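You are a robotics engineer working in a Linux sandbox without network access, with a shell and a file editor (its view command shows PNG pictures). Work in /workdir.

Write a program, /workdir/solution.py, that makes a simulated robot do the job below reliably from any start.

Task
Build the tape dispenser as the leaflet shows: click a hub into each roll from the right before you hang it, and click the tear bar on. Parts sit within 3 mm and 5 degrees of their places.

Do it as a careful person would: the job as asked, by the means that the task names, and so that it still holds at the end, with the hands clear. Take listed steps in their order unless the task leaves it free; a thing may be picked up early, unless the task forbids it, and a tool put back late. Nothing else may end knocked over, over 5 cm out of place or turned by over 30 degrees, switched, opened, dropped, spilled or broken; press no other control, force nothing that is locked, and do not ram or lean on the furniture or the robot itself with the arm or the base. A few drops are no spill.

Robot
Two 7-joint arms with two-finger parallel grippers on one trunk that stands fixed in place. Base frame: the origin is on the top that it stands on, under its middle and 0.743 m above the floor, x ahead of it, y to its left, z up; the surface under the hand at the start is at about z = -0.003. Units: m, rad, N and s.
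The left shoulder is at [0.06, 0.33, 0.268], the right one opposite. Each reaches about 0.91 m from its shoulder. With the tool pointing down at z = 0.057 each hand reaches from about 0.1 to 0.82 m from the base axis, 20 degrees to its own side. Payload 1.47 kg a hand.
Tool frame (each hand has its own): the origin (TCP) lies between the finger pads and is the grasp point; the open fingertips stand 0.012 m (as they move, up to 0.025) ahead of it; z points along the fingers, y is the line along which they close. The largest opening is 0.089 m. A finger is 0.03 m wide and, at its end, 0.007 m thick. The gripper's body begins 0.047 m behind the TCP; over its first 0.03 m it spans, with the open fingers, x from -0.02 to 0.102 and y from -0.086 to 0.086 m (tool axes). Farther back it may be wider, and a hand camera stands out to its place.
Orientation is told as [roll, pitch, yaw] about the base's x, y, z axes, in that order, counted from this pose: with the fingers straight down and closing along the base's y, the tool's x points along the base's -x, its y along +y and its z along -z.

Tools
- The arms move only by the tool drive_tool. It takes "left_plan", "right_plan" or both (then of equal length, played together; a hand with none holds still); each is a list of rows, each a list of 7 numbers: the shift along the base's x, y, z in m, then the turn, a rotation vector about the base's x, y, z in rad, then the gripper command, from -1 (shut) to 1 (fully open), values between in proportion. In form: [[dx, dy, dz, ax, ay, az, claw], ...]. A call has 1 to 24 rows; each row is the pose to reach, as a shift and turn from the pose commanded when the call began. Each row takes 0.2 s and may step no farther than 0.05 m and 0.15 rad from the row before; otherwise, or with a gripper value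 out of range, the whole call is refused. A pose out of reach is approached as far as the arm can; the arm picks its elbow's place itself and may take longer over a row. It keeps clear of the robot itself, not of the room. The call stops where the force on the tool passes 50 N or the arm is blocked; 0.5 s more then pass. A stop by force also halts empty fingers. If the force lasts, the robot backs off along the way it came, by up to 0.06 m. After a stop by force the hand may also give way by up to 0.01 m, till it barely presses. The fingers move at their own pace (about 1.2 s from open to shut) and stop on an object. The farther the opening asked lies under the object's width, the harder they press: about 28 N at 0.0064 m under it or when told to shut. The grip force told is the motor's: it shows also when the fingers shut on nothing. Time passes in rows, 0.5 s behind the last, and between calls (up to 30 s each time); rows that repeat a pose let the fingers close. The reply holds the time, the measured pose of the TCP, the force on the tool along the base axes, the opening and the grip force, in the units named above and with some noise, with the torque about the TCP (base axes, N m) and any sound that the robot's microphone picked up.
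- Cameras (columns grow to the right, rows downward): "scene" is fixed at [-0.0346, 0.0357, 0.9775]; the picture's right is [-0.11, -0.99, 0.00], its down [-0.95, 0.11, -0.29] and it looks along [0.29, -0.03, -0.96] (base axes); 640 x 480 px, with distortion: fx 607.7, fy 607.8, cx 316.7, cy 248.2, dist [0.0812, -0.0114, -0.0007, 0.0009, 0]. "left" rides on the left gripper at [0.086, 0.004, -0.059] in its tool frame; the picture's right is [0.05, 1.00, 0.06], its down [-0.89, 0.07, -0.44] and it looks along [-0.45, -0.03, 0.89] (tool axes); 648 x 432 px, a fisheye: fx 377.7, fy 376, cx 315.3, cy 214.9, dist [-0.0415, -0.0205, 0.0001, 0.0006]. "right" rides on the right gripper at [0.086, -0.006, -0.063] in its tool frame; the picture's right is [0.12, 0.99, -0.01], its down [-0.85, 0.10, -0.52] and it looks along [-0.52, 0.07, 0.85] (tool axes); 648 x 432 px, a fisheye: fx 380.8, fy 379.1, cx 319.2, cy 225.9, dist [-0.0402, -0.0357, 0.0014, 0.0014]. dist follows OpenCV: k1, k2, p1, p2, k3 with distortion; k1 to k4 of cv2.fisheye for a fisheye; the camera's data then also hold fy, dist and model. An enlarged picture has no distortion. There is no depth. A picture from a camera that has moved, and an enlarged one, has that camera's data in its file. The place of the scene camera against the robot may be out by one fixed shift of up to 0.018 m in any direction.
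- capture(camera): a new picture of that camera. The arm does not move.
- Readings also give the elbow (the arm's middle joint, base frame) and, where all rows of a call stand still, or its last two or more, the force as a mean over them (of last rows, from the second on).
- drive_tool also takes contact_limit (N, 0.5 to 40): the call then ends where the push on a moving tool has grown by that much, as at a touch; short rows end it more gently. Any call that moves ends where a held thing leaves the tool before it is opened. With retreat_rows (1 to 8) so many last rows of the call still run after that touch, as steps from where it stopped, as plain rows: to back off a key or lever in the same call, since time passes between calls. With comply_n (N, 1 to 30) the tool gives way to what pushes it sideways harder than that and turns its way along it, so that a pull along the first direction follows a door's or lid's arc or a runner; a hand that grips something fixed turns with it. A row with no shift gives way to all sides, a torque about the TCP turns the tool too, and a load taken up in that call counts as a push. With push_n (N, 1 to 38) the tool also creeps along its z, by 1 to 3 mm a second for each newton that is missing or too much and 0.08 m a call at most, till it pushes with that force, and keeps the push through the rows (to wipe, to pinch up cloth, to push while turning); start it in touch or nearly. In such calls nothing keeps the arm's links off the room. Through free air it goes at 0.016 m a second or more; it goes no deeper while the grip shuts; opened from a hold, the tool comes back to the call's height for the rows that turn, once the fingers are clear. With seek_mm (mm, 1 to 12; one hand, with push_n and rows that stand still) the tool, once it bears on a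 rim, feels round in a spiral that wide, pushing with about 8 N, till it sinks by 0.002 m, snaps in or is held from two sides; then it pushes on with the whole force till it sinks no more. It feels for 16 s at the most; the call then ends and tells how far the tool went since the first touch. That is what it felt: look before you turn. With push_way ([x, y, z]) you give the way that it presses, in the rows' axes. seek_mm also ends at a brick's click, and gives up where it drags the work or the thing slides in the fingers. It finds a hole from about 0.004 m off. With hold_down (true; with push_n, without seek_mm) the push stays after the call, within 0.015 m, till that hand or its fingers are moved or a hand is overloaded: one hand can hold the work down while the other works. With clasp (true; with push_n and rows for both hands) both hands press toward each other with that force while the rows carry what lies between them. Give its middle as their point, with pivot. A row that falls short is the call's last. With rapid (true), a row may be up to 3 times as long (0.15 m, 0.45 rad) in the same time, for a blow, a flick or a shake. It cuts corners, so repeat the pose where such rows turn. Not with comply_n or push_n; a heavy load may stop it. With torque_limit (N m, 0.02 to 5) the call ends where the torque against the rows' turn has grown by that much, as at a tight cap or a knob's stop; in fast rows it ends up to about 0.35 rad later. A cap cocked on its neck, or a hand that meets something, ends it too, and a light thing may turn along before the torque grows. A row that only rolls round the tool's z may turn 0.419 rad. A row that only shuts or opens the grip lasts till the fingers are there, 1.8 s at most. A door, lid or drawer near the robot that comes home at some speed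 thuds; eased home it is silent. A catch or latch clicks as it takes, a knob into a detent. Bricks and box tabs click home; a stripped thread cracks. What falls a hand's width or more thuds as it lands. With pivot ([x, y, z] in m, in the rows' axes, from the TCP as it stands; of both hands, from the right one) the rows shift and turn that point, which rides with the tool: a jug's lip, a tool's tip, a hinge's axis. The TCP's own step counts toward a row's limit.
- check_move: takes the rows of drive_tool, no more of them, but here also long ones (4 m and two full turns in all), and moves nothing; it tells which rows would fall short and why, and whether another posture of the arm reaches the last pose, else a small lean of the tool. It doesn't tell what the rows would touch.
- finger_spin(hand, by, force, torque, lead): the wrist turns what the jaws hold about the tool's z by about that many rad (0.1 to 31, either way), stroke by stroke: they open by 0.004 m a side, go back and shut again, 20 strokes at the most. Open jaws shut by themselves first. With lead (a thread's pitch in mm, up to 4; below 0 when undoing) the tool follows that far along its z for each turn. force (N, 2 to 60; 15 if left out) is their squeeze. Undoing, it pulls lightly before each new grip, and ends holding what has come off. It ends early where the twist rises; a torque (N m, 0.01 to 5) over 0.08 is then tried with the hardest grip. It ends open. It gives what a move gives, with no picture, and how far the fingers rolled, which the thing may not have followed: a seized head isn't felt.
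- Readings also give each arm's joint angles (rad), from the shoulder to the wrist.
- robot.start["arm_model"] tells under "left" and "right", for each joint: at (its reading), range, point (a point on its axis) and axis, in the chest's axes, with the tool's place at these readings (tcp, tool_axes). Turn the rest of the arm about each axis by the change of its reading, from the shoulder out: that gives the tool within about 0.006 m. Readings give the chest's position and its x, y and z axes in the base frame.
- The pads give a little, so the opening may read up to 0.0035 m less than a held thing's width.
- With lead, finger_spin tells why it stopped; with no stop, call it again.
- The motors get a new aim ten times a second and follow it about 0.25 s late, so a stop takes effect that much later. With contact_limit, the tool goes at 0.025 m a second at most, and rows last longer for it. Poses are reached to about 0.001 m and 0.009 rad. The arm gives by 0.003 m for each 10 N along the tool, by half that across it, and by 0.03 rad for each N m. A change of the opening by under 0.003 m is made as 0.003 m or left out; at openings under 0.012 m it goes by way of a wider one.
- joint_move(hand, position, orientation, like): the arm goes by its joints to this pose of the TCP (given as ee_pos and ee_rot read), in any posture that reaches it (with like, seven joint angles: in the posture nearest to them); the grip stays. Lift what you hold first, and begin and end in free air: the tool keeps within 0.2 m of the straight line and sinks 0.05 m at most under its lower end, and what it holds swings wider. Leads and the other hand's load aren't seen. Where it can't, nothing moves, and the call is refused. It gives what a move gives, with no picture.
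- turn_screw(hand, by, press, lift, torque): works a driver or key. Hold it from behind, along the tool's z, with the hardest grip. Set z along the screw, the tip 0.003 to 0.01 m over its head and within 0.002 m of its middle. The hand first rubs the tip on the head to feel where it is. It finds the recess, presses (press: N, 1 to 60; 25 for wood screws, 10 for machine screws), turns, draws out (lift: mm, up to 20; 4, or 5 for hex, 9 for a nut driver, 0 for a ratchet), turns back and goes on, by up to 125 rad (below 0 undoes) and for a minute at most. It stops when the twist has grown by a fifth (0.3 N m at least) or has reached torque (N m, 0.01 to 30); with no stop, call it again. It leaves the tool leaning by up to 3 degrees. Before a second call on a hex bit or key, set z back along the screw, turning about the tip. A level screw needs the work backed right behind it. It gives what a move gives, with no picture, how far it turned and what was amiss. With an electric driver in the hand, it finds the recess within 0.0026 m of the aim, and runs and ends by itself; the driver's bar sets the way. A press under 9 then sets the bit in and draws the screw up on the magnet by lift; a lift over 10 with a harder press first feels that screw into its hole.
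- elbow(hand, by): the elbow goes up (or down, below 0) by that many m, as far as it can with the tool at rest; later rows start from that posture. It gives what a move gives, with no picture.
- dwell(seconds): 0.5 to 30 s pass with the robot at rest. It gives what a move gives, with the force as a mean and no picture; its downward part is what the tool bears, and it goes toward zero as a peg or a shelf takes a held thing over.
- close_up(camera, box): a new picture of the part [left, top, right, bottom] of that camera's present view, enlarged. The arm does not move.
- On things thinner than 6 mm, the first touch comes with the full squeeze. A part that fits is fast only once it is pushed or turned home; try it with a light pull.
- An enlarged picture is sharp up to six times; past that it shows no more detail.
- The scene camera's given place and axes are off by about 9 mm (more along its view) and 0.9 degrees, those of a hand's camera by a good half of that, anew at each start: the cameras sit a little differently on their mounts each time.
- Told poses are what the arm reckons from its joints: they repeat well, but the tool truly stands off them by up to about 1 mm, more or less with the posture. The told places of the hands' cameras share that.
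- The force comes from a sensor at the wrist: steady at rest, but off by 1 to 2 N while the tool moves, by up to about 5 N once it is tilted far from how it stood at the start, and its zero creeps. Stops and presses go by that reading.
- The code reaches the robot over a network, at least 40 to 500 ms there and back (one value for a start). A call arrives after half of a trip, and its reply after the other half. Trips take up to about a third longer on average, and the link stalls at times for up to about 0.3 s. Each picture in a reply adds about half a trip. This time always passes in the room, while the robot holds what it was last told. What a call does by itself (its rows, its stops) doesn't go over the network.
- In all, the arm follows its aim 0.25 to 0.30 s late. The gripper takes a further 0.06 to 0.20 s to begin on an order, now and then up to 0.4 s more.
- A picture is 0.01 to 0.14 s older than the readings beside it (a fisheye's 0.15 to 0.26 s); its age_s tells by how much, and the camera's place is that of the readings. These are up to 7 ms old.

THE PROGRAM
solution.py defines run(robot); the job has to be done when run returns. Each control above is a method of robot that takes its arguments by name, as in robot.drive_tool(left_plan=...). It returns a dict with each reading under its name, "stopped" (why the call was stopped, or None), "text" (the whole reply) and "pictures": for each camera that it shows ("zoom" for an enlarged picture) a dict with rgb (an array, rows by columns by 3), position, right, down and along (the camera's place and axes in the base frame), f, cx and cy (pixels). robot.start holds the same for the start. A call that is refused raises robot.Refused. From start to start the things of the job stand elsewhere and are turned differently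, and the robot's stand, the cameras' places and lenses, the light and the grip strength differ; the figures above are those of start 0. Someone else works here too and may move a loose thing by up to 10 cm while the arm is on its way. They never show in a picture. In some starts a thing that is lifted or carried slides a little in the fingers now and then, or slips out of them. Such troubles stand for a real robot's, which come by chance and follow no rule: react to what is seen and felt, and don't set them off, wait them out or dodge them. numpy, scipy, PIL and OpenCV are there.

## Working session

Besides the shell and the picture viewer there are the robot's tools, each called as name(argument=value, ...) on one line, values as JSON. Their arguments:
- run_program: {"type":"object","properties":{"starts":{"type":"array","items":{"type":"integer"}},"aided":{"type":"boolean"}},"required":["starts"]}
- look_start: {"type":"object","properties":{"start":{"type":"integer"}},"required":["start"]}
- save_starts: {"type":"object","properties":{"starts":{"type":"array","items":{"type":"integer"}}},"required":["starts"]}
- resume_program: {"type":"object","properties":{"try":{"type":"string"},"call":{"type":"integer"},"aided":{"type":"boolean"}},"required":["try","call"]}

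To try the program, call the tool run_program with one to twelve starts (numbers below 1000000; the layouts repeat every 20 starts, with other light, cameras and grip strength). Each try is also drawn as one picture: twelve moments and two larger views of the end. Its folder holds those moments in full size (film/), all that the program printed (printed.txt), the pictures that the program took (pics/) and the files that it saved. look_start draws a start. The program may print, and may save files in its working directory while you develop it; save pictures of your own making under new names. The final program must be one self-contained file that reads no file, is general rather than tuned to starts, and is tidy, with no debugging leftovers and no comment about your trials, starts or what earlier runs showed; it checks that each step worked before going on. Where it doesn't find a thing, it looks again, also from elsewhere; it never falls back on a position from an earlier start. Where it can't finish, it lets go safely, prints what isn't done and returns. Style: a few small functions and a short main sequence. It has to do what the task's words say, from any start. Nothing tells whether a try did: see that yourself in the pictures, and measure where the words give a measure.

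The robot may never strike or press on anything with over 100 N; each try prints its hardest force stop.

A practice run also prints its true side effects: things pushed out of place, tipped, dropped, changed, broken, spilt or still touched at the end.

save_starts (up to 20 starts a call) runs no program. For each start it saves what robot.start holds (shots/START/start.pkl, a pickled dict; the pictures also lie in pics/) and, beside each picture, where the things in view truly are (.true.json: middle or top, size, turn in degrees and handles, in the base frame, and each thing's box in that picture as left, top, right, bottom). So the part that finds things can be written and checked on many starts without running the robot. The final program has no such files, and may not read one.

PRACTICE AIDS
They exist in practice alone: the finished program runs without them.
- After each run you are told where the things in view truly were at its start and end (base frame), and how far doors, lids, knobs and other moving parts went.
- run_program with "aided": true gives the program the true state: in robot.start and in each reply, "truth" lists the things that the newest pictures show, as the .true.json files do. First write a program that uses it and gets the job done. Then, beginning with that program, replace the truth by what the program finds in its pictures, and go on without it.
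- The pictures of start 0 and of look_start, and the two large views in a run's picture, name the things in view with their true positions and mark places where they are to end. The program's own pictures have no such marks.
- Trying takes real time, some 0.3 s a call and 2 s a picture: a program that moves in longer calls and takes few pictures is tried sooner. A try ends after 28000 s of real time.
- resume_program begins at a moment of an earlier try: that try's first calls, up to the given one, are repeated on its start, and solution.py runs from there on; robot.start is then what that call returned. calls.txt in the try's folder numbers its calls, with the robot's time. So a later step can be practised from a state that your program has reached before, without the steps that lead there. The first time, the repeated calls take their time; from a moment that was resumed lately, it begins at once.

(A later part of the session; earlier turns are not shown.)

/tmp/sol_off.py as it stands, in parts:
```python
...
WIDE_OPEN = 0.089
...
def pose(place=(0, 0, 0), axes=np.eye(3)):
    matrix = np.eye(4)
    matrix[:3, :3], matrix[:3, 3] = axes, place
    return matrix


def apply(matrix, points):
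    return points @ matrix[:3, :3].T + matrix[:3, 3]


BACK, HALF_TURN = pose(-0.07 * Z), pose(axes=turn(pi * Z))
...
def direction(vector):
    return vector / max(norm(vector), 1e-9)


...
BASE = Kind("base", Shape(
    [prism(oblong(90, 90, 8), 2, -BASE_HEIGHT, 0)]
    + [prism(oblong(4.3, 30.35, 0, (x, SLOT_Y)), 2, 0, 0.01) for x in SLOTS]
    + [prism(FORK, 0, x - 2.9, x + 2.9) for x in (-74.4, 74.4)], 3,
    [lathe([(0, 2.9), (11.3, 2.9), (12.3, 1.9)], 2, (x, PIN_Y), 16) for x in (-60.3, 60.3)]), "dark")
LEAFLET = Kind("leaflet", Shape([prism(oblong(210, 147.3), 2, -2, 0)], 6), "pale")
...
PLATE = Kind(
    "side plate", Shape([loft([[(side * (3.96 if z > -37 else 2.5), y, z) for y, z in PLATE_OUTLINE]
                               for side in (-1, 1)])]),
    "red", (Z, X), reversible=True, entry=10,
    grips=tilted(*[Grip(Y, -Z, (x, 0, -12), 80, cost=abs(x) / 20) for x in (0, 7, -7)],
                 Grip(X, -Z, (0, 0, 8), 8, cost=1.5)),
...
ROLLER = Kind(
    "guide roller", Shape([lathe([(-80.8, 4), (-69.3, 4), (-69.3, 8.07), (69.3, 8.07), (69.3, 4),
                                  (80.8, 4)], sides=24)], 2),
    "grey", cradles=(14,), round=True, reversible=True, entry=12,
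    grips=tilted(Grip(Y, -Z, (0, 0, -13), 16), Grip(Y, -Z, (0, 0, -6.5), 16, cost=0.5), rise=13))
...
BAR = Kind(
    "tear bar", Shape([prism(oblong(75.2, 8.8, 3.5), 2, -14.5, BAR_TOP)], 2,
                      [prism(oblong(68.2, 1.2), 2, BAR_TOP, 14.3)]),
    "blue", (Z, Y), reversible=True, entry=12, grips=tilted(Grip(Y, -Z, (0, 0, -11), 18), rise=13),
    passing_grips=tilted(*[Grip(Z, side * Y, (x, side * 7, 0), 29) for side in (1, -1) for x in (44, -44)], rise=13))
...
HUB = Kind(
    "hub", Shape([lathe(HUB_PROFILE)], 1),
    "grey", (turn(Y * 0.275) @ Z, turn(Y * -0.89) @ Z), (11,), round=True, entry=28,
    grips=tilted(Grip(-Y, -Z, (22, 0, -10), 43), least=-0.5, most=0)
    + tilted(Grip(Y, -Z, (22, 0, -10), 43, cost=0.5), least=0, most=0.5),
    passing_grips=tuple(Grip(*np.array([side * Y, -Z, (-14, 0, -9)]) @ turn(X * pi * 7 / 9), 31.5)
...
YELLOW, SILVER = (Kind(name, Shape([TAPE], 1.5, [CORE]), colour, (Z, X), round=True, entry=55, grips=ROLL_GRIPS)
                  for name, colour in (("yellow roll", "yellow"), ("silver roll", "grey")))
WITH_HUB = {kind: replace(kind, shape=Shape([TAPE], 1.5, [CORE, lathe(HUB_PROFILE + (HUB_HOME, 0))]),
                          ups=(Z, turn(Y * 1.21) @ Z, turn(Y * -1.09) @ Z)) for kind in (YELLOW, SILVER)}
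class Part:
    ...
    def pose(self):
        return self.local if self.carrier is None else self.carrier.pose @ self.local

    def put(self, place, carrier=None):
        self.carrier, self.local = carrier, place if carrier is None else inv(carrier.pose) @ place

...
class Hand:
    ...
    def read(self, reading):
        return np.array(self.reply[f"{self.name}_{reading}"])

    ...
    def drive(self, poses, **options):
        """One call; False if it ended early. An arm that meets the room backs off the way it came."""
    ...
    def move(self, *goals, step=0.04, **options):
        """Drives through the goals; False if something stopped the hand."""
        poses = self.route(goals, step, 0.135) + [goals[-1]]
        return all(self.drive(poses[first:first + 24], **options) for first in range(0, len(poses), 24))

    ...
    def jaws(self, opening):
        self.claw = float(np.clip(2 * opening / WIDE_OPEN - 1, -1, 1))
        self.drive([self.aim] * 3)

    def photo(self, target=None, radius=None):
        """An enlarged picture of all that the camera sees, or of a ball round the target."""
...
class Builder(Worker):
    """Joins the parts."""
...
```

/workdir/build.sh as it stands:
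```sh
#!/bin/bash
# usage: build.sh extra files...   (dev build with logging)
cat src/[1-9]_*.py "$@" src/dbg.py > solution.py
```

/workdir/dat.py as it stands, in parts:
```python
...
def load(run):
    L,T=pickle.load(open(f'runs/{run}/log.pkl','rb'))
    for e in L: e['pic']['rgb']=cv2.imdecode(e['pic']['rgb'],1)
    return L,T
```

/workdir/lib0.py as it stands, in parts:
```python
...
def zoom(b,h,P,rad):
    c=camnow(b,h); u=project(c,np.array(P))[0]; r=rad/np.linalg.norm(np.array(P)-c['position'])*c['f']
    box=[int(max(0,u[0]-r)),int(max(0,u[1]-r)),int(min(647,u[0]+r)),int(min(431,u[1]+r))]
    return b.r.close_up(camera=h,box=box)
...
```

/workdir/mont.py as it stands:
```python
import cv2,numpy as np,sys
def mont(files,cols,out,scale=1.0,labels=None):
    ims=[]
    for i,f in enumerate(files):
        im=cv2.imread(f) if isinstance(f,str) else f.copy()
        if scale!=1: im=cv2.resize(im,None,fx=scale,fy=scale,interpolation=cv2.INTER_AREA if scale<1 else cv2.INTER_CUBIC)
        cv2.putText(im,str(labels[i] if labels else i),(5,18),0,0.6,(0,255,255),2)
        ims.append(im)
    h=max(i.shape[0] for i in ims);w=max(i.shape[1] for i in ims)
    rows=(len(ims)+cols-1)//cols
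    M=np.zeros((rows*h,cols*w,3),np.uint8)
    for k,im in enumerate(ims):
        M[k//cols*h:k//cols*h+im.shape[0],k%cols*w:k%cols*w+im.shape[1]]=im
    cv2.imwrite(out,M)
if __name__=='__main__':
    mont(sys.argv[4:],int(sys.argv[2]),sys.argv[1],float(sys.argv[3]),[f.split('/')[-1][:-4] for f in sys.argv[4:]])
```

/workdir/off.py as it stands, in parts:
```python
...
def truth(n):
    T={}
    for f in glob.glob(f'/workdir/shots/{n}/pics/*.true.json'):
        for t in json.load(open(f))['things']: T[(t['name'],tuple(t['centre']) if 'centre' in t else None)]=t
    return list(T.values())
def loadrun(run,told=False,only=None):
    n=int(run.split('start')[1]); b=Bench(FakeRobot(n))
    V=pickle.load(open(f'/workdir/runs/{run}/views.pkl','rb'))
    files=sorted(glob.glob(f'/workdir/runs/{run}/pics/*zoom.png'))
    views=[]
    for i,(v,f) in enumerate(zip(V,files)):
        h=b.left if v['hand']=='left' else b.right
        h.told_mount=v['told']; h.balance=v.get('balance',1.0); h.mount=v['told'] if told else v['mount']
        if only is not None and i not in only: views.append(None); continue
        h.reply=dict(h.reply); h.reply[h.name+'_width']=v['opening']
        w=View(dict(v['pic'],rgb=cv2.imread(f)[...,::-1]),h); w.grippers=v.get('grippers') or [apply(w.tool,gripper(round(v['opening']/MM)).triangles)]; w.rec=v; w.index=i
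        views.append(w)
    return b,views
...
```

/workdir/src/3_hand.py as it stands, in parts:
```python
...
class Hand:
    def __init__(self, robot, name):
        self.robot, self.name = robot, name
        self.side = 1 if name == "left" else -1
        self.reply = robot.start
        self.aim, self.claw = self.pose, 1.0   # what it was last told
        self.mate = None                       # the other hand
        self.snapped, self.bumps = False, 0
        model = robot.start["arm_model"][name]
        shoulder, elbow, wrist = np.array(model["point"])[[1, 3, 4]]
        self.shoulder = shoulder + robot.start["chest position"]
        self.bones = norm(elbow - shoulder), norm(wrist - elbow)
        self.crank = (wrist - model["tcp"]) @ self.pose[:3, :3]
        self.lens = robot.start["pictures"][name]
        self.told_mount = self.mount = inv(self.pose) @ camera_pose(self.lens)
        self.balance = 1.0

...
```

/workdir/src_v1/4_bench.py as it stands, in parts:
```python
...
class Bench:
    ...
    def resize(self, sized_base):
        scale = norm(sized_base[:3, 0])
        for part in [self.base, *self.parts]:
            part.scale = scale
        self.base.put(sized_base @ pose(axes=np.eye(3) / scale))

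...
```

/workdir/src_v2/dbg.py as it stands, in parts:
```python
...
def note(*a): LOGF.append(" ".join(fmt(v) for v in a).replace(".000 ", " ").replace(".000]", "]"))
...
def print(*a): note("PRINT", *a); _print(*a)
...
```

```bash
cd /workdir && python3 - <<'E'
from off import *
for n in list(range(20))+[21,41,23,43]:
    T=truth(n)
    print(n,' '.join(f"{t['name'][:6]}:{t['yaw']}/{t.get('tilt')}" for k in ('yellow','silver','hub','tape tray') for t in T if k in t['name']))
print([t for t in truth(23) if 'yellow' in t['name']])
print([t for t in truth(3) if 'yellow' in t['name']])
E
sed -n 691,760p runs/024_start21/log.txt | cut -c1-170 | grep -v -E "elbow|fits" | sed 's/ q \[[^]]*\]//'
```

```text
0 yellow:7.0/90 silver:7.0/90 tape h:-173.0/90 tape h:7.0/90 reflec:-83.0/0
1 yellow:-3.0/90 silver:-4.0/90 tape h:-4.0/90 tape h:-4.0/90 reflec:-94.0/0
2 yellow:174.0/90 silver:174.0/90 tape h:174.0/90 tape h:174.0/90 reflec:-96.0/0
3 yellow:172.0/90 silver:173.0/90 tape h:173.0/90 tape h:173.0/90 reflec:-97.0/0
4 yellow:10.0/90 silver:10.0/90 tape h:10.0/90 tape h:10.0/90 reflec:-80.0/0
5 yellow:8.0/90 silver:8.0/90 tape h:8.0/90 tape h:8.0/90 reflec:-82.0/0
6 yellow:7.0/90 silver:7.0/90 tape h:-173.0/90 tape h:-173.0/90 reflec:-83.0/0
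7 yellow:-5.0/90 silver:-5.0/90 tape h:-5.0/90 tape h:175.0/90 reflec:-95.0/0
8 yellow:171.0/90 silver:171.0/90 tape h:171.0/90 tape h:171.0/90 reflec:-99.0/0
9 yellow:-31.0/90 silver:-31.0/90 tape h:-31.0/90 tape h:-31.0/90
10 yellow:2.0/90 silver:2.0/90 tape h:2.0/90 tape h:2.0/90 reflec:-88.0/0
11 yellow:10.0/90 silver:-170.0/90 tape h:-170.0/90 tape h:-170.0/90 reflec:-80.0/0
12 yellow:-172.0/90 silver:-171.0/90 tape h:-171.0/90 tape h:-171.0/90 reflec:-81.0/0
13 yellow:168.0/90 silver:168.0/90 tape h:-12.0/90 tape h:-12.0/90 reflec:-102.0/0
14 yellow:-9.0/90 silver:171.0/90 tape h:-10.0/90 tape h:-9.0/90 reflec:-100.0/0
15 yellow:1.0/90 silver:2.0/90 tape h:2.0/90 tape h:2.0/90 reflec:-88.0/0
16 yellow:171.0/90 silver:171.0/90 tape h:-9.0/90 tape h:-9.0/90 reflec:-99.0/0
17 yellow:-7.0/90 silver:173.0/90 tape h:-7.0/90 tape h:-7.0/90 reflec:-97.0/0
18 yellow:-177.0/90 silver:-177.0/90 tape h:-177.0/90 tape h:-177.0/90 reflec:-87.0/0
19 yellow:-3.0/90 silver:-3.0/90 tape h:177.0/90 tape h:177.0/90 reflec:-93.0/0
21 yellow:-3.0/90 silver:-4.0/90 tape h:-4.0/90 tape h:-4.0/90 reflec:-94.0/0
41 yellow:-3.0/90 silver:-4.0/90 tape h:-4.0/90 tape h:-4.0/90 reflec:-94.0/0
23 yellow:172.0/90 silver:173.0/90 tape h:173.0/90 tape h:173.0/90 reflec:-97.0/0
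43 yellow:172.0/90 silver:173.0/90 tape h:173.0/90 tape h:173.0/90 reflec:-97.0/0
[{'name': 'yellow reflective tape roll', 'centre': [0.226, -0.174, 0.036], 'size': [0.075, 0.075, 0.023], 'yaw': 172.0, 'tilt': 90, 'foot_top_z': [-0.002, 0.074], 'box': [-31, -22, 29, 66]}]
[{'name': 'yellow reflective tape roll', 'centre': [0.226, -0.174, 0.036], 'size': [0.075, 0.075, 0.023], 'yaw': 172.0, 'tilt': 90, 'foot_top_z': [-0.002, 0.074], 'box': [-4, -58, 86, 49]}]
STEP yellow roll
chose 1.87 right [0.239 -0.188 0.059] [0.082 0.831 -0] -0.332
chose 1.24 left [0.29 0.08 0.211] [-0.401 0.222 0] -1.66
  #413 l 700 [314.1 -7.8 213.5] [-0.911 -0.427 -0.708] F [0.5, 1.7, -0.7] w 88.8 
  #414 l 703.3 [289.6 80.6 211.8] [-0.195 -0.414 -1.61] F [0.9, 0.8, -0.5] w 88.8 
  #415 r 706.7 [357.5 -248.4 187] [1.16 -0.496 0.813] F [-0.9, 0.6, -2.1] w 81.3 
  #416 r 710.1 [323 -230.9 193] [-0.295 -1 2.71] F [-0.5, 0.6, -2.2] w 81.3 
  #417 r 713.5 [288.8 -213.6 175.3] [-0.892 -0.182 -2.24] F [-1.1, 0.3, -2.6] w 81.3 
  #418 r 716.9 [254.3 -196.3 168] [-0.619 0.608 -1.13] F [-0.8, 0.6, -2.6] w 81.3 
  #419 r 719.1 [239 -188.3 164.2] [-0.244 0.803 -0.435] F [-1.1, 0.8, -2.6] w 81.3 
  view 84 left
  view 85 right
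hold yellow roll 0.412 0.916 [0.083 -0.392 -1.62] [-0.01 0.129 -0.025] [12.3 0.043 7.04]
confirm base [0.8 0.742] [1423 931] [1.42 -0.165 -0.114 -0.042 -0.411 2.69]
compare [[0.808 0.552] [289 125] [-0.1 -0.2 0.2 -0.3 -1.1 -0.6]] [[0.871 0.938] [255 231] [0.1 -0 -0.8 11.7 -3.9 -1.2]]
off [-23.3 5.98 21.6] [-0.002 -0.128 0.01]
  #422 r 722 [239.7 -188.5 165.9] [-0.22 0.672 -0.407] F [-1.0, 0.4, -2.7] w 81.3 
  #423 r 724.2 [239.5 -188.8 131.7] [-0.22 0.674 -0.407] F [-0.7, 0.3, -2.4] w 81.3 {'contact_limit': 8}
  view 86 left
  view 87 right
hold yellow roll 0.945 0.949 [0.366 0.224 -0.435] [-0.007 0 -0.005] [12.1 0.371 7.11]
confirm base [0.803 0.807] [1402 1115] [0.2 0.476 -0.035 0.053 -0.234 -0.233]
compare [[0.809 0.647] [290 147] [-0.2 -0.2 0.1 -0.1 -0.5 -0.4]] [[0.88 0.94] [253 235] [0.2 -0.2 -0.5 19.3 -16.7 2]]
off [0.85 0.922 0.313] [0.003 0.012 0]
  #426 r 727.2 [239.6 -188.1 121.7] [-0.218 0.684 -0.403] F [-0.8, 0.5, -2.2] w 81.3 
  #427 r 728.4 [238.4 -188.2 122.2] [-0.23 0.691 -0.415] F [-0.7, 0.3, -2.4] w 81.3 
  #428 r 729.6 [239.2 -187.7 121.4] [-0.23 0.681 -0.419] F [-1.0, 0.4, -2.5] w 81.3 
  #429 r 730.8 [239 -187.7 121.8] [-0.218 0.688 -0.401] F [-0.7, 0.7, -2.2] w 81.3 
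KEYS {'stopped in row 21 (right hand)': "the force on the tool changed by as much as was asked; the commanded pose now lies on the row's line, as far along as the tool go
  #430 r 735.5 [240 -186.7 88.2] [-0.209 0.687 -0.393] F [-0.5, 2.3, -1.3] w 81.3 {'contact_limit': 8} stopped in row 21 (right ha
SHORT yellow roll [-0.729 -0.905 27.6]
KEYS {'the right tool went since the first touch': [0.0008, 0.0024, -0.0112], 'stopped in row 2 (right hand)': 'it sank and bears again, or is held from two sides; the co
  #431 r 740.8 [240.7 -183.7 75.8] [-0.174 0.684 -0.363] F [-1.2, 0.9, -0.7] w 81.3 {'push_n': 10, 'seek_mm': 3, 'push_way': [0.001
SOUGHT yellow roll [-0.565 -3.78 15.1]
  #432 r 744 [239 -187.9 131.7] [-0.229 0.689 -0.413] F [-1.1, 0.4, -2.8] w 81.3 
PRINT Setback: the yellow roll does not go into its place.
  #433 r 745.2 [238.9 -187.9 131.6] [-0.229 0.689 -0.413] F [-1.1, 0.6, -2.9] w 81.3 
  #434 r 746.3 [238.5 -187.8 165.4] [-0.23 0.691 -0.414] F [-1.5, 0.3, -2.6] w 81.3 
chose 1.38 right [0.239 -0.187 0.061] [0.045 0.715 -0] -0.33
  #435 r 747.8 [239.7 -187.3 165.2] [-0.228 0.689 -0.414] F [-1.1, 0.6, -2.3] w 81.3 
  view 88 left
  view 89 right
hold yellow roll 0.901 0.905 [1.09 -0.086 -0.485] [-0.028 -0.005 -0.026] [12.6 0.251 6.87]
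confirm base [0.789 0.754] [1400 1070] [0.063 -0.005 -0.047 -0.179 0.022 1.57]
compare [[0.781 0.543] [288 141] [-0.2 -0.2 0.1 -0.3 -0.6 -0.8]] [[0.84 0.929] [254 237] [-0 -0.1 -0.6 30.6 -8.5 0.1]]
off [-21.4 5.19 25.6] [-0.001 0 -0.001]
  #438 r 750.7 [239.1 -188 164.8] [-0.228 0.689 -0.414] F [-1.0, 0.7, -2.2] w 81.3 
  #439 r 752.9 [239.3 -187.7 131.7] [-0.228 0.689 -0.414] F [-1.2, 0.0, -2.2] w 81.3 {'contact_limit': 8}
  view 90 left
  view 91 right
hold yellow roll 0.92 0.923 [-0.085 0.001 -0.211] [-0.008 0.001 -0.005] [12.1 0.228 7.12]
confirm base [0.797 0.745] [1398 1106] [0.418 0.295 0.118 -0.068 0.094 0.315]
compare [[0.807 0.728] [290 148] [-0.2 -0.2 0 -0.2 -0.4 -0.5]] [[0.873 0.931] [252 237] [-0.1 -0.1 -0.4 -4.7 1.1 -0.3]]
off [0.135 0.053 -0.183] [-0 -0.001 -0.001]
  #442 r 756.1 [239.3 -187.6 122.2] [-0.228 0.69 -0.41] F [-0.8, 0.1, -2.5] w 81.3 
KEYS {'stopped in row 20 (right hand)': "the force on the tool changed by as much as was asked; the commanded pose now lies on the row's line, as far along as the tool go
  #443 r 760.7 [240.8 -186.6 88.6] [-0.222 0.689 -0.407] F [-0.6, 2.7, -0.7] w 81.3 {'contact_limit': 8} stopped in row 20 (right 
SHORT yellow roll [-1.04 -1.18 27.9]
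  #444 r 766.5 [240.8 -184.6 74.5] [-0.135 0.693 -0.356] F [-0.9, 0.5, -0.6] w 81.3 {'push_n': 10, 'seek_mm': 3, 'push_way': [0.002
SOUGHT yellow roll [-0.469 -2.99 13.8]
  #445 r 769.7 [239.4 -187.2 132] [-0.22 0.69 -0.406] F [-0.9, 0.4, -2.9] w 81.3 
PRINT Setback: the yellow roll does not go into its place.
```

```bash
cd /workdir && sed -n 527,717p runs/024_start23/log.txt | grep -E "view|CLICK" | tr '\n' ' '; echo; sed -n 381,484p runs/024_start23/log.txt | grep -E "view|CLICK" | tr '\n' ' '; cat mont.py
```

```text
  view 74 right   view 75 right   view 76 left   view 77 left   view 78 left   view 79 right   view 80 left   view 81 right CLICK False 41.1   view 82 left   view 83 right   view 84 left   view 85 right   view 86 left   view 87 right CLICK True 23.2 
  view 60 right   view 61 right   view 62 left   view 63 left   view 64 left   view 65 right   view 66 left   view 67 right CLICK True 18.3 import cv2,numpy as np,sys
def mont(files,cols,out,scale=1.0,labels=None):
    ims=[]
    for i,f in enumerate(files):
        im=cv2.imread(f) if isinstance(f,str) else f.copy()
        if scale!=1: im=cv2.resize(im,None,fx=scale,fy=scale,interpolation=cv2.INTER_AREA if scale<1 else cv2.INTER_CUBIC)
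        cv2.putText(im,str(labels[i] if labels else i),(5,18),0,0.6,(0,255,255),2)
        ims.append(im)
    h=max(i.shape[0] for i in ims);w=max(i.shape[1] for i in ims)
    rows=(len(ims)+cols-1)//cols
    M=np.zeros((rows*h,cols*w,3),np.uint8)
    for k,im in enumerate(ims):
        M[k//cols*h:k//cols*h+im.shape[0],k%cols*w:k%cols*w+im.shape[1]]=im
    cv2.imwrite(out,M)
if __name__=='__main__':
    mont(sys.argv[4:],int(sys.argv[2]),sys.argv[1],float(sys.argv[3]),[f.split('/')[-1][:-4] for f in sys.argv[4:]])
```

```bash
cd /workdir && cat >> off.py <<'E'
def raw(items,cols=3,size=440,gamma=0.6):
    ims=[]
    for run,i in items:
        im=cv2.imread(sorted(glob.glob(f'/workdir/runs/{run}/pics/*zoom.png'))[i]); k=size/max(im.shape[:2])
        ims.append(cv2.resize(np.uint8(255*(im/255)**gamma),None,fx=k,fy=k,interpolation=cv2.INTER_AREA))
    mont(ims,cols,'/workdir/v/a.png',1,[i for _,i in items])
E
python3 -c "
from off import *
raw([('024_start23',i) for i in (62,63,65,76,77,79,78,83,85)])"
```

```text
(no output)
```

View /workdir/v/a.png

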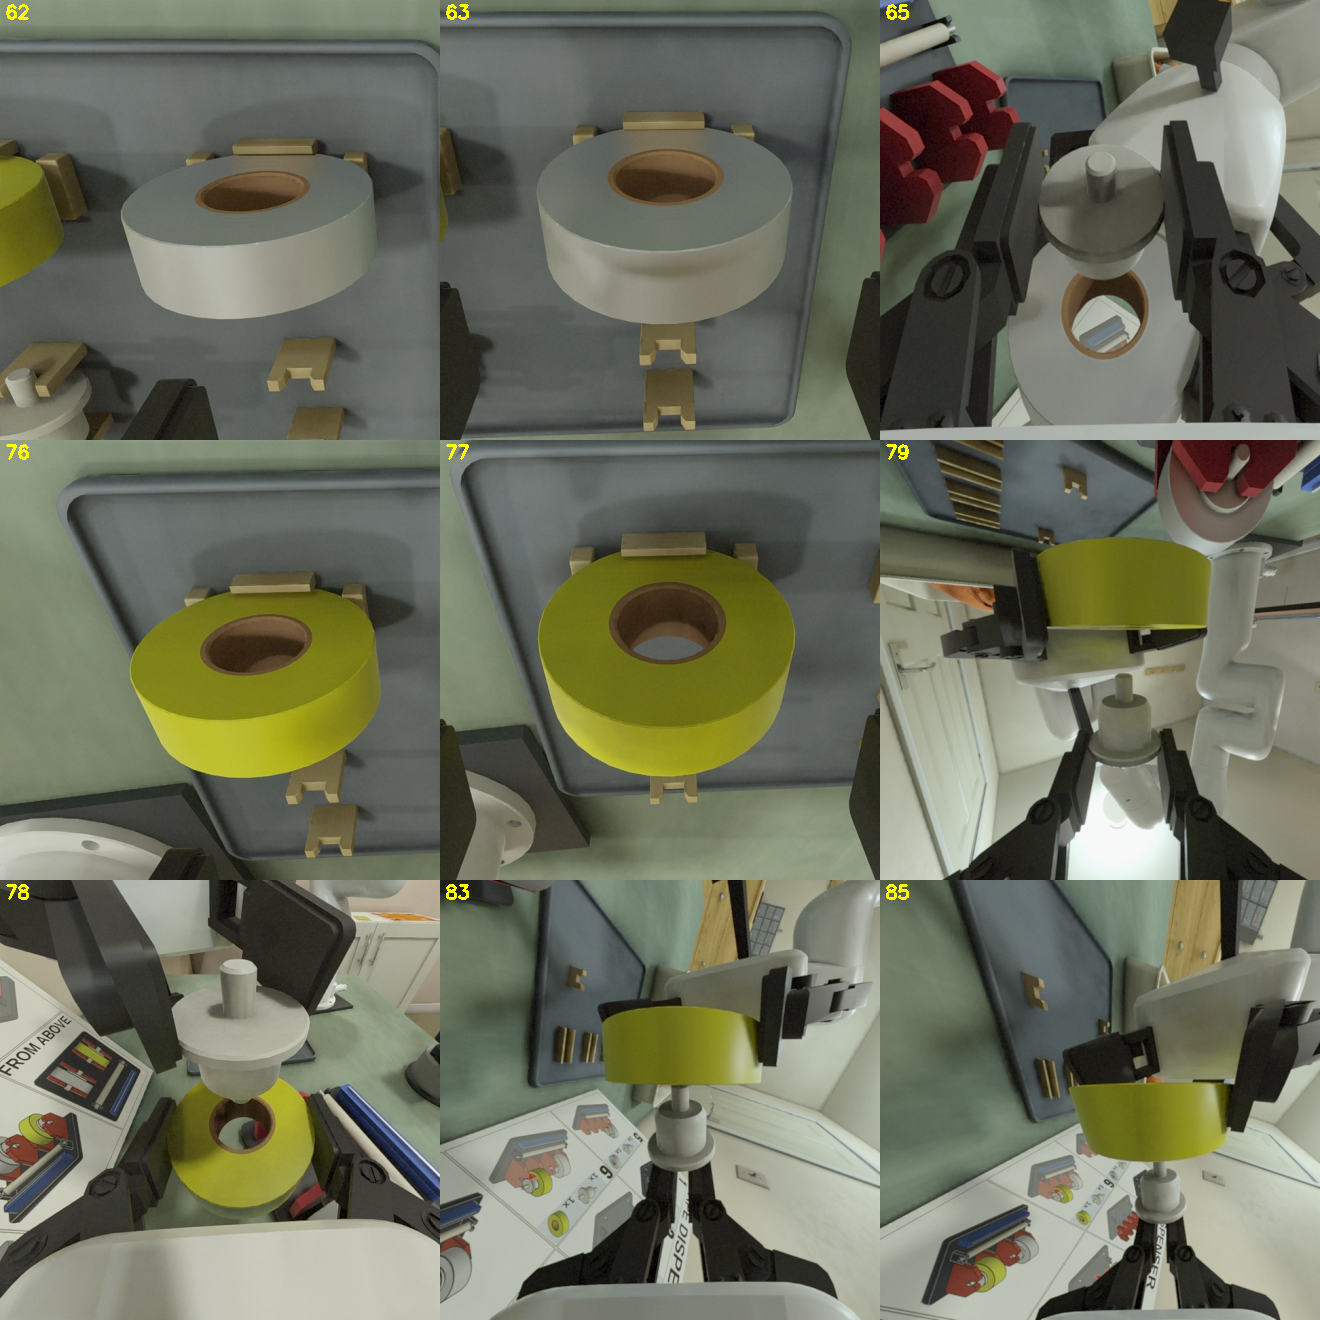

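```bash
cd /workdir && cat > clicks.py <<'E'
import re,glob,sys,numpy as np
def vec(s): return np.array([float(x) for x in re.findall(r'-?[\d.]+(?:e-?\d+)?',s)])
for f in sorted(glob.glob(sys.argv[1]+'/log.txt')):
    L=open(f).read().splitlines()
    for i,l in enumerate(L):
        if l.startswith('SHORT hub'):
            j=next((k for k in range(i,len(L)) if L[k].startswith(('CLICK','PRINT'))),None)
            if j is None or not L[j].startswith('CLICK'): continue
            short=vec([x for x in L[i:j] if x.startswith(('SHORT','SOUGHT'))][-1].split('hub')[1])[0]
            C=[re.match(r'\s+#\d+ \w [\d.]+ (\[.*?\]) (\[.*?\]) F (\[.*?\]) w ([\d.]+)',x) for x in L[i:j]]; C=[c for c in C if c]
            k0=next(k for k,c in enumerate(C) if float(c[4])<17.5 and k>=2); P=np.array([vec(c[1]) for c in C[k0:]]); F=np.array([vec(c[3]) for c in C[k0:]])
            d=P[2]-P[0]; d/=np.linalg.norm(d); t=(P-P[0])@d; fo=-(F-F[0])@d
            h=next((x for x in L[j:] if x.startswith('hold') and 'roll' in x),'')
            hv=re.findall(r'\[.*?\]',h)
            k=np.argmax(fo>4)
            print(f.split('/')[1],L[j][6:],'gap@4N %.1f'%(9*.97+short+6-np.interp(4,fo[k-1:k+1],t[k-1:k+1])),'travel %.0f'%t[-1],'max %.0f'%fo.max(),*hv[:2])
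E
python3 clicks.py "runs/02[0-9]*"; grep -o "grasp_force[^,]*" -m3 runs/024_start23/calls.txt | head -3; head -3 runs/024_start23/calls.txt
```

```text
021_start0 True 23.5 gap@4N -0.6 travel 25 max 23 [0.847 -0.403 -0.592] [0.018 -0.479 -0.006]
021_start0 True 18.3 gap@4N -1.3 travel 20 max 18 [-8.03 0.084 1.41] [-0.036 -0.245 -0.02]
021_start10 True 17 gap@4N -3.3 travel 27 max 17 [-1.6 0.557 -1.24] [0.014 -0.024 -0.006]
021_start10 True 16.5 gap@4N -2.0 travel 22 max 16 [-2.64 0.58 -0.527] [0.036 -0.386 -0.025]
021_start17 True 22.2 gap@4N -0.6 travel 23 max 22 [0.855 0.033 -0.652] [-0.038 -0.186 -0.028]
021_start17 True 21.7 gap@4N -2.3 travel 23 max 22 [-0.826 0.476 -0.979] [-0 -0.23 -0.005]
021_start5 True 23.2 gap@4N -0.9 travel 25 max 23 [-1.08 0.678 0.006] [-0.052 -0.255 0.01]
021_start5 True 27.3 gap@4N 1.2 travel 31 max 27 [1.83 0.213 -1.44] [0.037 0.012 -0.003]
021_start7 True 29.6 gap@4N -1.5 travel 32 max 30 [-6.39 0.95 -1.38] [0.022 -0.015 0.004]
021_start7 True 30 gap@4N -1.9 travel 32 max 30 [-0.506 1.31 -1.42] [0.042 0.003 0.001]
024_start21 False 40.9 gap@4N 2.1 travel 46 max 41 [7 -0.315 2.73] [-0.025 -0.323 0.006]
024_start21 True 18.5 gap@4N -1.1 travel 26 max 19 [0.083 -0.392 -1.62] [-0.01 0.129 -0.025]
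024_start22 True 21.3 gap@4N 0.4 travel 27 max 21 [-0.508 -0.38 1.96] [0.025 0.024 0.005]
024_start22 True 17 gap@4N -1.5 travel 24 max 17 [-0.5 0.921 -0.681] [0.007 -0.397 -0.014]
024_start23 True 18.3 gap@4N -1.2 travel 24 max 18 [-0.038 0.347 -1.59] [0.027 -0.017 0.005]
024_start23 False 41.1 gap@4N 1.1 travel 37 max 41 [-10.3 0.051 -0.147] [0.017 0.143 0.058]
024_start23 True 23.2 gap@4N -0.5 travel 40 max 27 [13.3 0.605 -8.65] [-0.039 -0.047 -0.03]
024_start26 True 19.2 gap@4N -2.1 travel 27 max 19 [-0.544 -0.442 0.19] [0.05 -0.002 0.003]
024_start26 True 19.2 gap@4N 0.4 travel 26 max 19 [-0.225 -0.542 -1.05] [-0.044 -0.016 -0.005]
024_start49 True 27.2 gap@4N -3.0 travel 34 max 27 [-1.5 0.157 -0.915] [-0.02 -0.058 0.005]
024_start49 True 26.7 gap@4N -2.5 travel 36 max 27 [1.41 -0.748 -0.261] [0.025 0.019 0.004]
1 1.5 s drive_tool
2 3.0 s drive_tool
3 3.1 s close_up
```

```bash
cd /workdir && for r in 021_start0 021_start7 024_start22 024_start26 024_start49; do echo $r; awk '/^hold hub/{h=$0} /^hold .* roll/{r=$0} /^SHORT hub/{print "  " h; print "  " r}' runs/$r/log.txt | sed 's/ [0-9. ]*\[[^]]*\] \[[^]]*\]//' | paste - - - -; done; n=$(grep -n "SHORT hub" runs/024_start22/log.txt | tail -1 | cut -d: -f1); sed -n "$((n-1)),$((n+34))p" runs/024_start22/log.txt | sed 's/ q \[[^]]*\]//' | cut -c1-120
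```

```text
021_start0
  hold hub [22.5 -0.311 16]	  hold silver roll [-3.03 0.202 8.1]	  hold hub [-22.1 0.075 15.2]	  hold yellow roll [-3.27 -0.169 9.43]
021_start7
  hold hub [-23.1 -0.484 13.8]	  hold silver roll [2.23 -0.088 4.75]	  hold hub [-24.3 -0.241 15.8]	  hold yellow roll [0.196 -0.187 4.59]
024_start22
  hold hub [-21.9 0.183 14]	  hold silver roll [3.06 0.03 3.94]	  hold hub [23.5 0.218 19.8]	  hold yellow roll [-3.51 -0.047 5.66]
024_start26
  hold hub [-21 -0.42 15.1]	  hold silver roll [0.067 0.392 7.22]	  hold hub [-20.3 -0.294 14.5]	  hold yellow roll [-1.08 0.442 6.66]
024_start49
  hold hub [-21.1 0.322 14]	  hold silver roll [-2.86 0.157 5.8]	  hold hub [-21.3 0.151 13.5]	  hold yellow roll [3.22 0.046 8.18]
  #348 r 738 [327.8 -104.5 204.2] [-1.22 -0.258 -3.11] F [-0.6, -0.3, 0.4] w 44 {'contact_limit': 8}
SHORT hub [-2.22 -0.007 0.155]
  #349 r 740 [327.8 -104.5 204.2] [-1.22 -0.258 -3.11] F [-0.7, -0.2, 0.7] w 54.3 
  #350 r 741.7 [315 -108.5 208.7] [-1.22 -0.258 -3.11] F [-0.3, -0.5, 0.7] w 54.3 
  #351 r 744 [315 -108.4 208.6] [-1.22 -0.258 -3.12] F [-0.4, -0.5, 0.6] w 15.7 
  #352 r 745.2 [317.2 -108 208.6] [-1.22 -0.258 -3.12] F [-0.1, -0.2, 0.6] w 15.7 
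  #353 r 746.5 [319.9 -106.9 207.3] [-1.22 -0.258 -3.12] F [0.1, -0.4, 0.6] w 15.7 
  #354 r 747.8 [322.3 -106.3 206.1] [-1.22 -0.258 -3.12] F [-0.1, -0.4, 0.4] w 15.7 
  #355 r 749.1 [325.4 -105 205.2] [-1.22 -0.258 -3.12] F [-0.5, -0.7, 0.8] w 15.7 
  #356 r 750.4 [327.3 -104.4 204.2] [-1.22 -0.26 -3.11] F [-3.5, -0.9, 2.2] w 15.1 
  #357 r 751.7 [328.7 -103.4 203.7] [-1.22 -0.262 -3.11] F [-5.6, -1.8, 3.5] w 15.1 
  #358 r 752.9 [330.7 -102.3 202.8] [-1.22 -0.264 -3.1] F [-8.4, -2.6, 4.7] w 15.1 
  #359 r 754.2 [332.4 -101.6 201.6] [-1.22 -0.265 -3.1] F [-11.2, -2.6, 6.5] w 15.7 
  #360 r 755.6 [334 -100.6 200.7] [-1.22 -0.264 -3.09] F [-13.6, -3.2, 8.1] w 15.7 
  #361 r 757 [335.6 -99.3 200.3] [-1.22 -0.267 -3.09] F [-14.9, -3.9, 9.4] w 15.7  heard: snap
CLICK True 17
  #362 r 758.4 [332.6 -100.3 201.6] [-1.22 -0.269 -3.09] F [-8.8, -5.2, 5.4] w 15.7 
  #363 r 759.7 [330.8 -101.2 202.6] [-1.22 -0.271 -3.08] F [-5.7, -4.7, 4.0] w 15.1 
  #364 r 761 [329.8 -102.4 203.4] [-1.22 -0.271 -3.08] F [-3.7, -3.8, 2.5] w 15.1 
  #365 r 762.3 [329.3 -102.9 203.8] [-1.22 -0.27 -3.09] F [-2.9, -2.8, 2.4] w 15.7 
  #366 r 763.6 [328.8 -103.4 204.1] [-1.22 -0.269 -3.09] F [-2.2, -2.2, 1.8] w 15.7 
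  #367 r 765.5 [329 -102.7 205.2] [-1.22 -0.269 -3.08] F [-2.7, -1.0, 3.6] w 29.7 
  #368 l 767.5 [321.5 -19.6 214.6] [-1.22 0.284 0.555] F [-0.3, 2.1, -1.2] w 79.7 
  #369 r 769.4 [339.4 -168.8 227.6] [-1.22 -0.267 -3.09] F [-0.2, -0.6, 0.4] w 29.7 
  #370 r 771.9 [339.4 -168.5 227.3] [-1.22 -0.269 -3.09] F [-0.2, -0.6, 0.4] w 88.8 
STEP yellow roll
chose 0.814 left [0.261 -0.002 0.074] [-0.249 -0.057 0] -1.35
chose 1.09 right [0.34 -0.22 0.38] [0.302 -0.086 0] 3.01
  #371 r 776.6 [339.9 -220.5 381.2] [-0.312 0.049 3] F [-0.3, -0.3, 0.4] w 88.8 
  #372 l 780.4 [412.1 69.4 197.5] [-0.611 -0.452 -0.147] F [-0.5, 1.0, -1.6] w 79.7 
  #373 l 784.2 [260.9 -2 181] [-0.004 -0.257 -1.35] F [-0.4, 0.9, -1.2] w 79.7 
  #374 elbow left [-0.008 0.353 0.557]
  #375 l 786.7 [261.1 -2 181.4] [-0.004 -0.257 -1.35] F [-0.3, 0.6, -0.9] w 79.7 
  view 82 right
  view 83 left
fits yellow roll [0.37]
```

```bash
cd /workdir && cat > src/t_press.py <<'E'
def run(robot):
    b = Builder(robot); h = b.right; b.left.claw = -1.0; h.claw = 2 * 0.016 / WIDE_OPEN - 1
    out = -direction(np.array([325.4 - 315, -105 + 108.4, 205.2 - 208.6]))
    mid = apply(b.left.pose, np.array([0, 0, 0.006])) + out * 0.01
    def shot(): b.left.photo(mid, 0.06); b.right.photo(mid, 0.06)
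    shot()
    note("grip", b.left.read("grasp_force"))
    for k in range(12):
        h.drive([pose(-out * 0.003) @ h.aim] * 2); note(k, h.read("ft_force") @ out, b.left.read("wrist_torque") @ b.left.pose[:3, :3])
        if k in (5, 8) or h.snapped: shot()
        if h.snapped: break
    for k in range(5): h.move(h.pose, step=0.005)
    shot(); h.jaws(0.03); b.left.move(b.left.aim @ BACK, step=0.02)
    mid = apply(b.left.pose, np.array([0, 0, 0.006])); shot()
E
./build.sh src/t_press.py
```

```text
(no output)
```

resume_program(try="024_start22", call=351)

```text
start 22: the program crashed; ended at 744 s after 0 calls; force stops 0; side effects: td roll yellow is still touched; picture: runs/026_start22/film.png
truly, at the start (base frame, m): tape dispenser base middle [0.31, -0.039, 0.024], turned 101.0 degrees; side plate middle [0.4, 0.265, 0.043], turned 89.0 degrees; side plate middle [0.399, 0.215, 0.043], turned 89.0 degrees; side plate middle [0.402, 0.184, 0.043], turned 100.0 degrees; side plate middle [0.403, 0.133, 0.043], turned 74.0 degrees; guide roller middle [0.308, 0.192, 0.022], turned -1.0 degrees; silver reflective tape roll middle [0.361, -0.255, 0.046], turned 174.0 degrees; yellow reflective tape roll middle [0.245, -0.243, 0.046], turned 174.0 degrees; tear bar middle [0.257, 0.159, 0.015], turned 82.0 degrees; tape hub middle [0.348, -0.36, 0.033], turned 174.0 degrees; tape hub middle [0.233, -0.347, 0.033], turned 174.0 degrees; dispenser parts tray middle [0.333, 0.191, 0.013], turned -91.0 degrees; tape dispenser leaflet middle [0.56, -0.086, 0.132], turned -93.0 degrees; reflective tape tray middle [0.296, -0.304, 0.018], turned -96.0 degrees; small orange t-shirt middle [0.502, 0.502, 0.035], its own corners (two of the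 hem, then the upper outer ends) [[0.472, 0.496, 0.005], [0.498, 0.485, 0.005], [0.56, 0.413, 0.004], [0.497, 0.603, 0.005]], the middle of its top edge [0.547, 0.528, 0.005], 20% lying open
truly, at the end (base frame, m): tape dispenser base middle [0.308, -0.038, 0.024], turned 102.0 degrees; side plate middle [0.284, -0.108, 0.044], turned 102.0 degrees; side plate middle [0.257, 0.017, 0.044], turned 102.0 degrees; side plate middle [0.266, -0.024, 0.044], turned 102.0 degrees; side plate middle [0.275, -0.067, 0.044], turned -78.0 degrees; guide roller middle [0.34, -0.031, 0.04], turned -168.0 degrees; silver reflective tape roll middle [0.28, -0.091, 0.068], turned -168.0 degrees; yellow reflective tape roll middle [0.357, -0.082, 0.188], turned -77.0 degrees; tear bar middle [0.38, -0.022, 0.032], turned -78.0 degrees; tape hub middle [0.28, -0.088, 0.068], turned -168.0 degrees; tape hub middle [0.353, -0.083, 0.189], turned 113.0 degrees; tape dispenser leaflet middle [0.56, -0.086, 0.132], turned -93.0 degrees; reflective tape tray middle [0.296, -0.303, 0.018], turned -96.0 degrees; dispenser parts tray middle [0.333, 0.191, 0.013], turned -91.0 degrees
EXC KeyError('left')
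Traceback (most recent call last):
  File "solution.py", line 1505, in run
    for p in [BENCH[0].base, *BENCH[0].parts]:
              ~~~~~^^^
IndexError: list index out of range
```

```bash
cd /workdir && cat > resume.py <<'E'
"""usage: resume.py run call skip [extra.py]  -> dev build that goes on from that call"""
import sys,pickle,base64,subprocess
run,call,skip=sys.argv[1],int(sys.argv[2]),int(sys.argv[3])
V=pickle.load(open(f'runs/{run}/views.pkl','rb')); log=open(f'runs/{run}/log.txt').read()
after=[v for v in V if v['call']>call]; v=after[0] if after and '--next' in sys.argv else [v for v in V if v['call']<=call][-1]
H={w['hand']:(w['told'],w['mount'],w['balance']) for w in V}
l=[x for x in log.splitlines() if x.startswith('leaflet ')][-1].split()
st=base64.b64encode(pickle.dumps((H,v['state'],v['room'],float(l[1])>float(l[2]),pickle.load(open(f'shots/{int(run.split("start")[1])%20}/start.pkl','rb'))['arm_model']))).decode()
open('/tmp/res.py','w').write(f'''
import pickle, base64
RH, RSTATE, RROOM, RYEL, RARM = pickle.loads(base64.b64decode("{st}"))
_b0 = Builder.__init__
def _b1(b, robot):
    robot.start = dict(robot.start, pictures={{n: robot.capture(camera=n)["pictures"][n] for n in ("left", "right")}})
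    _b0(b, robot); b.room = RROOM; P = []
    for h in b.hands: h.told_mount, h.mount, h.balance = RH[h.name]; h.claw = -1.0 if h.read("grasp_force") > 5 else min(1.0, 2 * h.opening / WIDE_OPEN - 1)
    K = [BASE, LEAFLET, PLATE, ROLLER, BAR, HUB, YELLOW, SILVER, *WITH_HUB.values()]
    for name, k, scale, po, carrier in RSTATE:
        p = Part(K[k]); p.scale = scale; P.append(p); p.put(po, {{None: None, "left": b.left, "right": b.right, "base": P[0]}}[carrier]); p.grip = (p.kind.grips or [None])[0]
    b.base, b.leaflet, *b.parts = P
Builder.__init__ = _b1
Builder.survey = lambda b: (YELLOW, SILVER) if RYEL else (SILVER, YELLOW)
_att, _cnt = Builder.attempt, [0]
def _att1(b, *a):
    _cnt[0] += 1
    if not 1 < _cnt[0] <= {skip} + 1: return _att(b, *a)
Builder.attempt = _att1
''')
subprocess.run(['./build.sh','/tmp/res.py',*[a for a in sys.argv[4:] if a[0]!='-']])
E
sed -i 's/for p in \[BENCH\[0\].base, \*BENCH\[0\].parts\]:/for p in [BENCH[0].base, *BENCH[0].parts] if BENCH else []:/' src/dbg.py; python3 resume.py 024_start22 351 0 src/t_press.py
```

```text
(no output)
```

resume_program(try="024_start22", call=351)

```text
start 22: the program ran to its end; ended at 746 s after 4 calls; force stops 0; side effects: td roll yellow is still touched; picture: runs/027_start22/film.png
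truly, at the start (base frame, m): tape dispenser base middle [0.31, -0.039, 0.024], turned 101.0 degrees; side plate middle [0.4, 0.265, 0.043], turned 89.0 degrees; side plate middle [0.399, 0.215, 0.043], turned 89.0 degrees; side plate middle [0.402, 0.184, 0.043], turned 100.0 degrees; side plate middle [0.403, 0.133, 0.043], turned 74.0 degrees; guide roller middle [0.308, 0.192, 0.022], turned -1.0 degrees; silver reflective tape roll middle [0.361, -0.255, 0.046], turned 174.0 degrees; yellow reflective tape roll middle [0.245, -0.243, 0.046], turned 174.0 degrees; tear bar middle [0.257, 0.159, 0.015], turned 82.0 degrees; tape hub middle [0.348, -0.36, 0.033], turned 174.0 degrees; tape hub middle [0.233, -0.347, 0.033], turned 174.0 degrees; dispenser parts tray middle [0.333, 0.191, 0.013], turned -91.0 degrees; tape dispenser leaflet middle [0.56, -0.086, 0.132], turned -93.0 degrees; reflective tape tray middle [0.296, -0.304, 0.018], turned -96.0 degrees; small orange t-shirt middle [0.502, 0.502, 0.035], its own corners (two of the hem, then the upper outer ends) [[0.472, 0.496, 0.005], [0.498, 0.485, 0.005], [0.56, 0.413, 0.004], [0.497, 0.603, 0.005]], the middle of its top edge [0.547, 0.528, 0.005], 20% lying open
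truly, at the end (base frame, m): tape dispenser base middle [0.308, -0.038, 0.024], turned 102.0 degrees; side plate middle [0.284, -0.108, 0.044], turned 102.0 degrees; side plate middle [0.257, 0.017, 0.044], turned 102.0 degrees; side plate middle [0.266, -0.024, 0.044], turned 102.0 degrees; side plate middle [0.275, -0.067, 0.044], turned -78.0 degrees; guide roller middle [0.34, -0.031, 0.04], turned -168.0 degrees; silver reflective tape roll middle [0.28, -0.091, 0.068], turned -168.0 degrees; yellow reflective tape roll middle [0.357, -0.082, 0.188], turned -77.0 degrees; tear bar middle [0.38, -0.022, 0.032], turned -78.0 degrees; tape hub middle [0.28, -0.088, 0.068], turned -168.0 degrees; tape hub middle [0.353, -0.083, 0.189], turned 113.0 degrees; tape dispenser leaflet middle [0.56, -0.086, 0.132], turned -93.0 degrees; reflective tape tray middle [0.296, -0.303, 0.018], turned -96.0 degrees; dispenser parts tray middle [0.333, 0.191, 0.013], turned -91.0 degrees
EXC TypeError('iteration over a 0-d array')
real 7 cpu 1
```

```bash
cd /workdir && sed -i 's/note("grip", b.left.read("grasp_force"))/note("grip", float(b.left.read("grasp_force")))/' src/t_press.py; python3 resume.py 024_start22 351 0 src/t_press.py
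```

```text
(no output)
```

resume_program(try="024_start22", call=351)

```text
start 22: the program ran to its end; ended at 775 s after 31 calls; force stops 0; side effects: td roll yellow is still touched; picture: runs/028_start22/film.png
truly, at the start (base frame, m): tape dispenser base middle [0.31, -0.039, 0.024], turned 101.0 degrees; side plate middle [0.4, 0.265, 0.043], turned 89.0 degrees; side plate middle [0.399, 0.215, 0.043], turned 89.0 degrees; side plate middle [0.402, 0.184, 0.043], turned 100.0 degrees; side plate middle [0.403, 0.133, 0.043], turned 74.0 degrees; guide roller middle [0.308, 0.192, 0.022], turned -1.0 degrees; silver reflective tape roll middle [0.361, -0.255, 0.046], turned 174.0 degrees; yellow reflective tape roll middle [0.245, -0.243, 0.046], turned 174.0 degrees; tear bar middle [0.257, 0.159, 0.015], turned 82.0 degrees; tape hub middle [0.348, -0.36, 0.033], turned 174.0 degrees; tape hub middle [0.233, -0.347, 0.033], turned 174.0 degrees; dispenser parts tray middle [0.333, 0.191, 0.013], turned -91.0 degrees; tape dispenser leaflet middle [0.56, -0.086, 0.132], turned -93.0 degrees; reflective tape tray middle [0.296, -0.304, 0.018], turned -96.0 degrees; small orange t-shirt middle [0.502, 0.502, 0.035], its own corners (two of the hem, then the upper outer ends) [[0.472, 0.496, 0.005], [0.498, 0.485, 0.005], [0.56, 0.413, 0.004], [0.497, 0.603, 0.005]], the middle of its top edge [0.547, 0.528, 0.005], 20% lying open
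truly, at the end (base frame, m): tape dispenser base middle [0.308, -0.038, 0.024], turned 102.0 degrees; side plate middle [0.284, -0.108, 0.044], turned 102.0 degrees; side plate middle [0.257, 0.017, 0.044], turned 102.0 degrees; side plate middle [0.266, -0.024, 0.044], turned 102.0 degrees; side plate middle [0.275, -0.067, 0.044], turned -78.0 degrees; guide roller middle [0.34, -0.031, 0.04], turned -168.0 degrees; silver reflective tape roll middle [0.28, -0.091, 0.068], turned -168.0 degrees; yellow reflective tape roll middle [0.329, -0.023, 0.21], turned -54.0 degrees; tear bar middle [0.38, -0.022, 0.032], turned -78.0 degrees; tape hub middle [0.28, -0.088, 0.068], turned -168.0 degrees; tape hub middle [0.327, -0.025, 0.211], turned 132.0 degrees; tape dispenser leaflet middle [0.56, -0.086, 0.132], turned -93.0 degrees; reflective tape tray middle [0.296, -0.303, 0.018], turned -96.0 degrees; dispenser parts tray middle [0.333, 0.191, 0.013], turned -91.0 degrees
real 52 cpu 1
```

```bash
cd /workdir && r=$(ls runs | tail -1); grep -v -E "view|KEYS|END|#" runs/$r/log.txt | cut -c1-100; python3 -c "
from off import *
n=len(glob.glob('runs/$r/pics/*zoom.png')); raw([('$r',i) for i in list(range(0,n,2))+list(range(1,n,2))],n//2,300)"
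```

```text
grip 27
0 0.267 [0.062 0.058 -0.015]
1 0.478 [0.086 0.087 -0.012]
2 0.45 [0.1 0.073 -0.023]
3 1.2 [0.096 0.067 -0.01]
4 4.01 [0.061 0.074 0]
5 7.05 [0.053 0.041 0.023]
6 9.97 [0.103 0.015 0.047]
7 12.3 [0.074 0.004 0.051]
8 14.7 [0.159 0.016 0.06]
9 17.9 [0.099 0.029 0.122]
```

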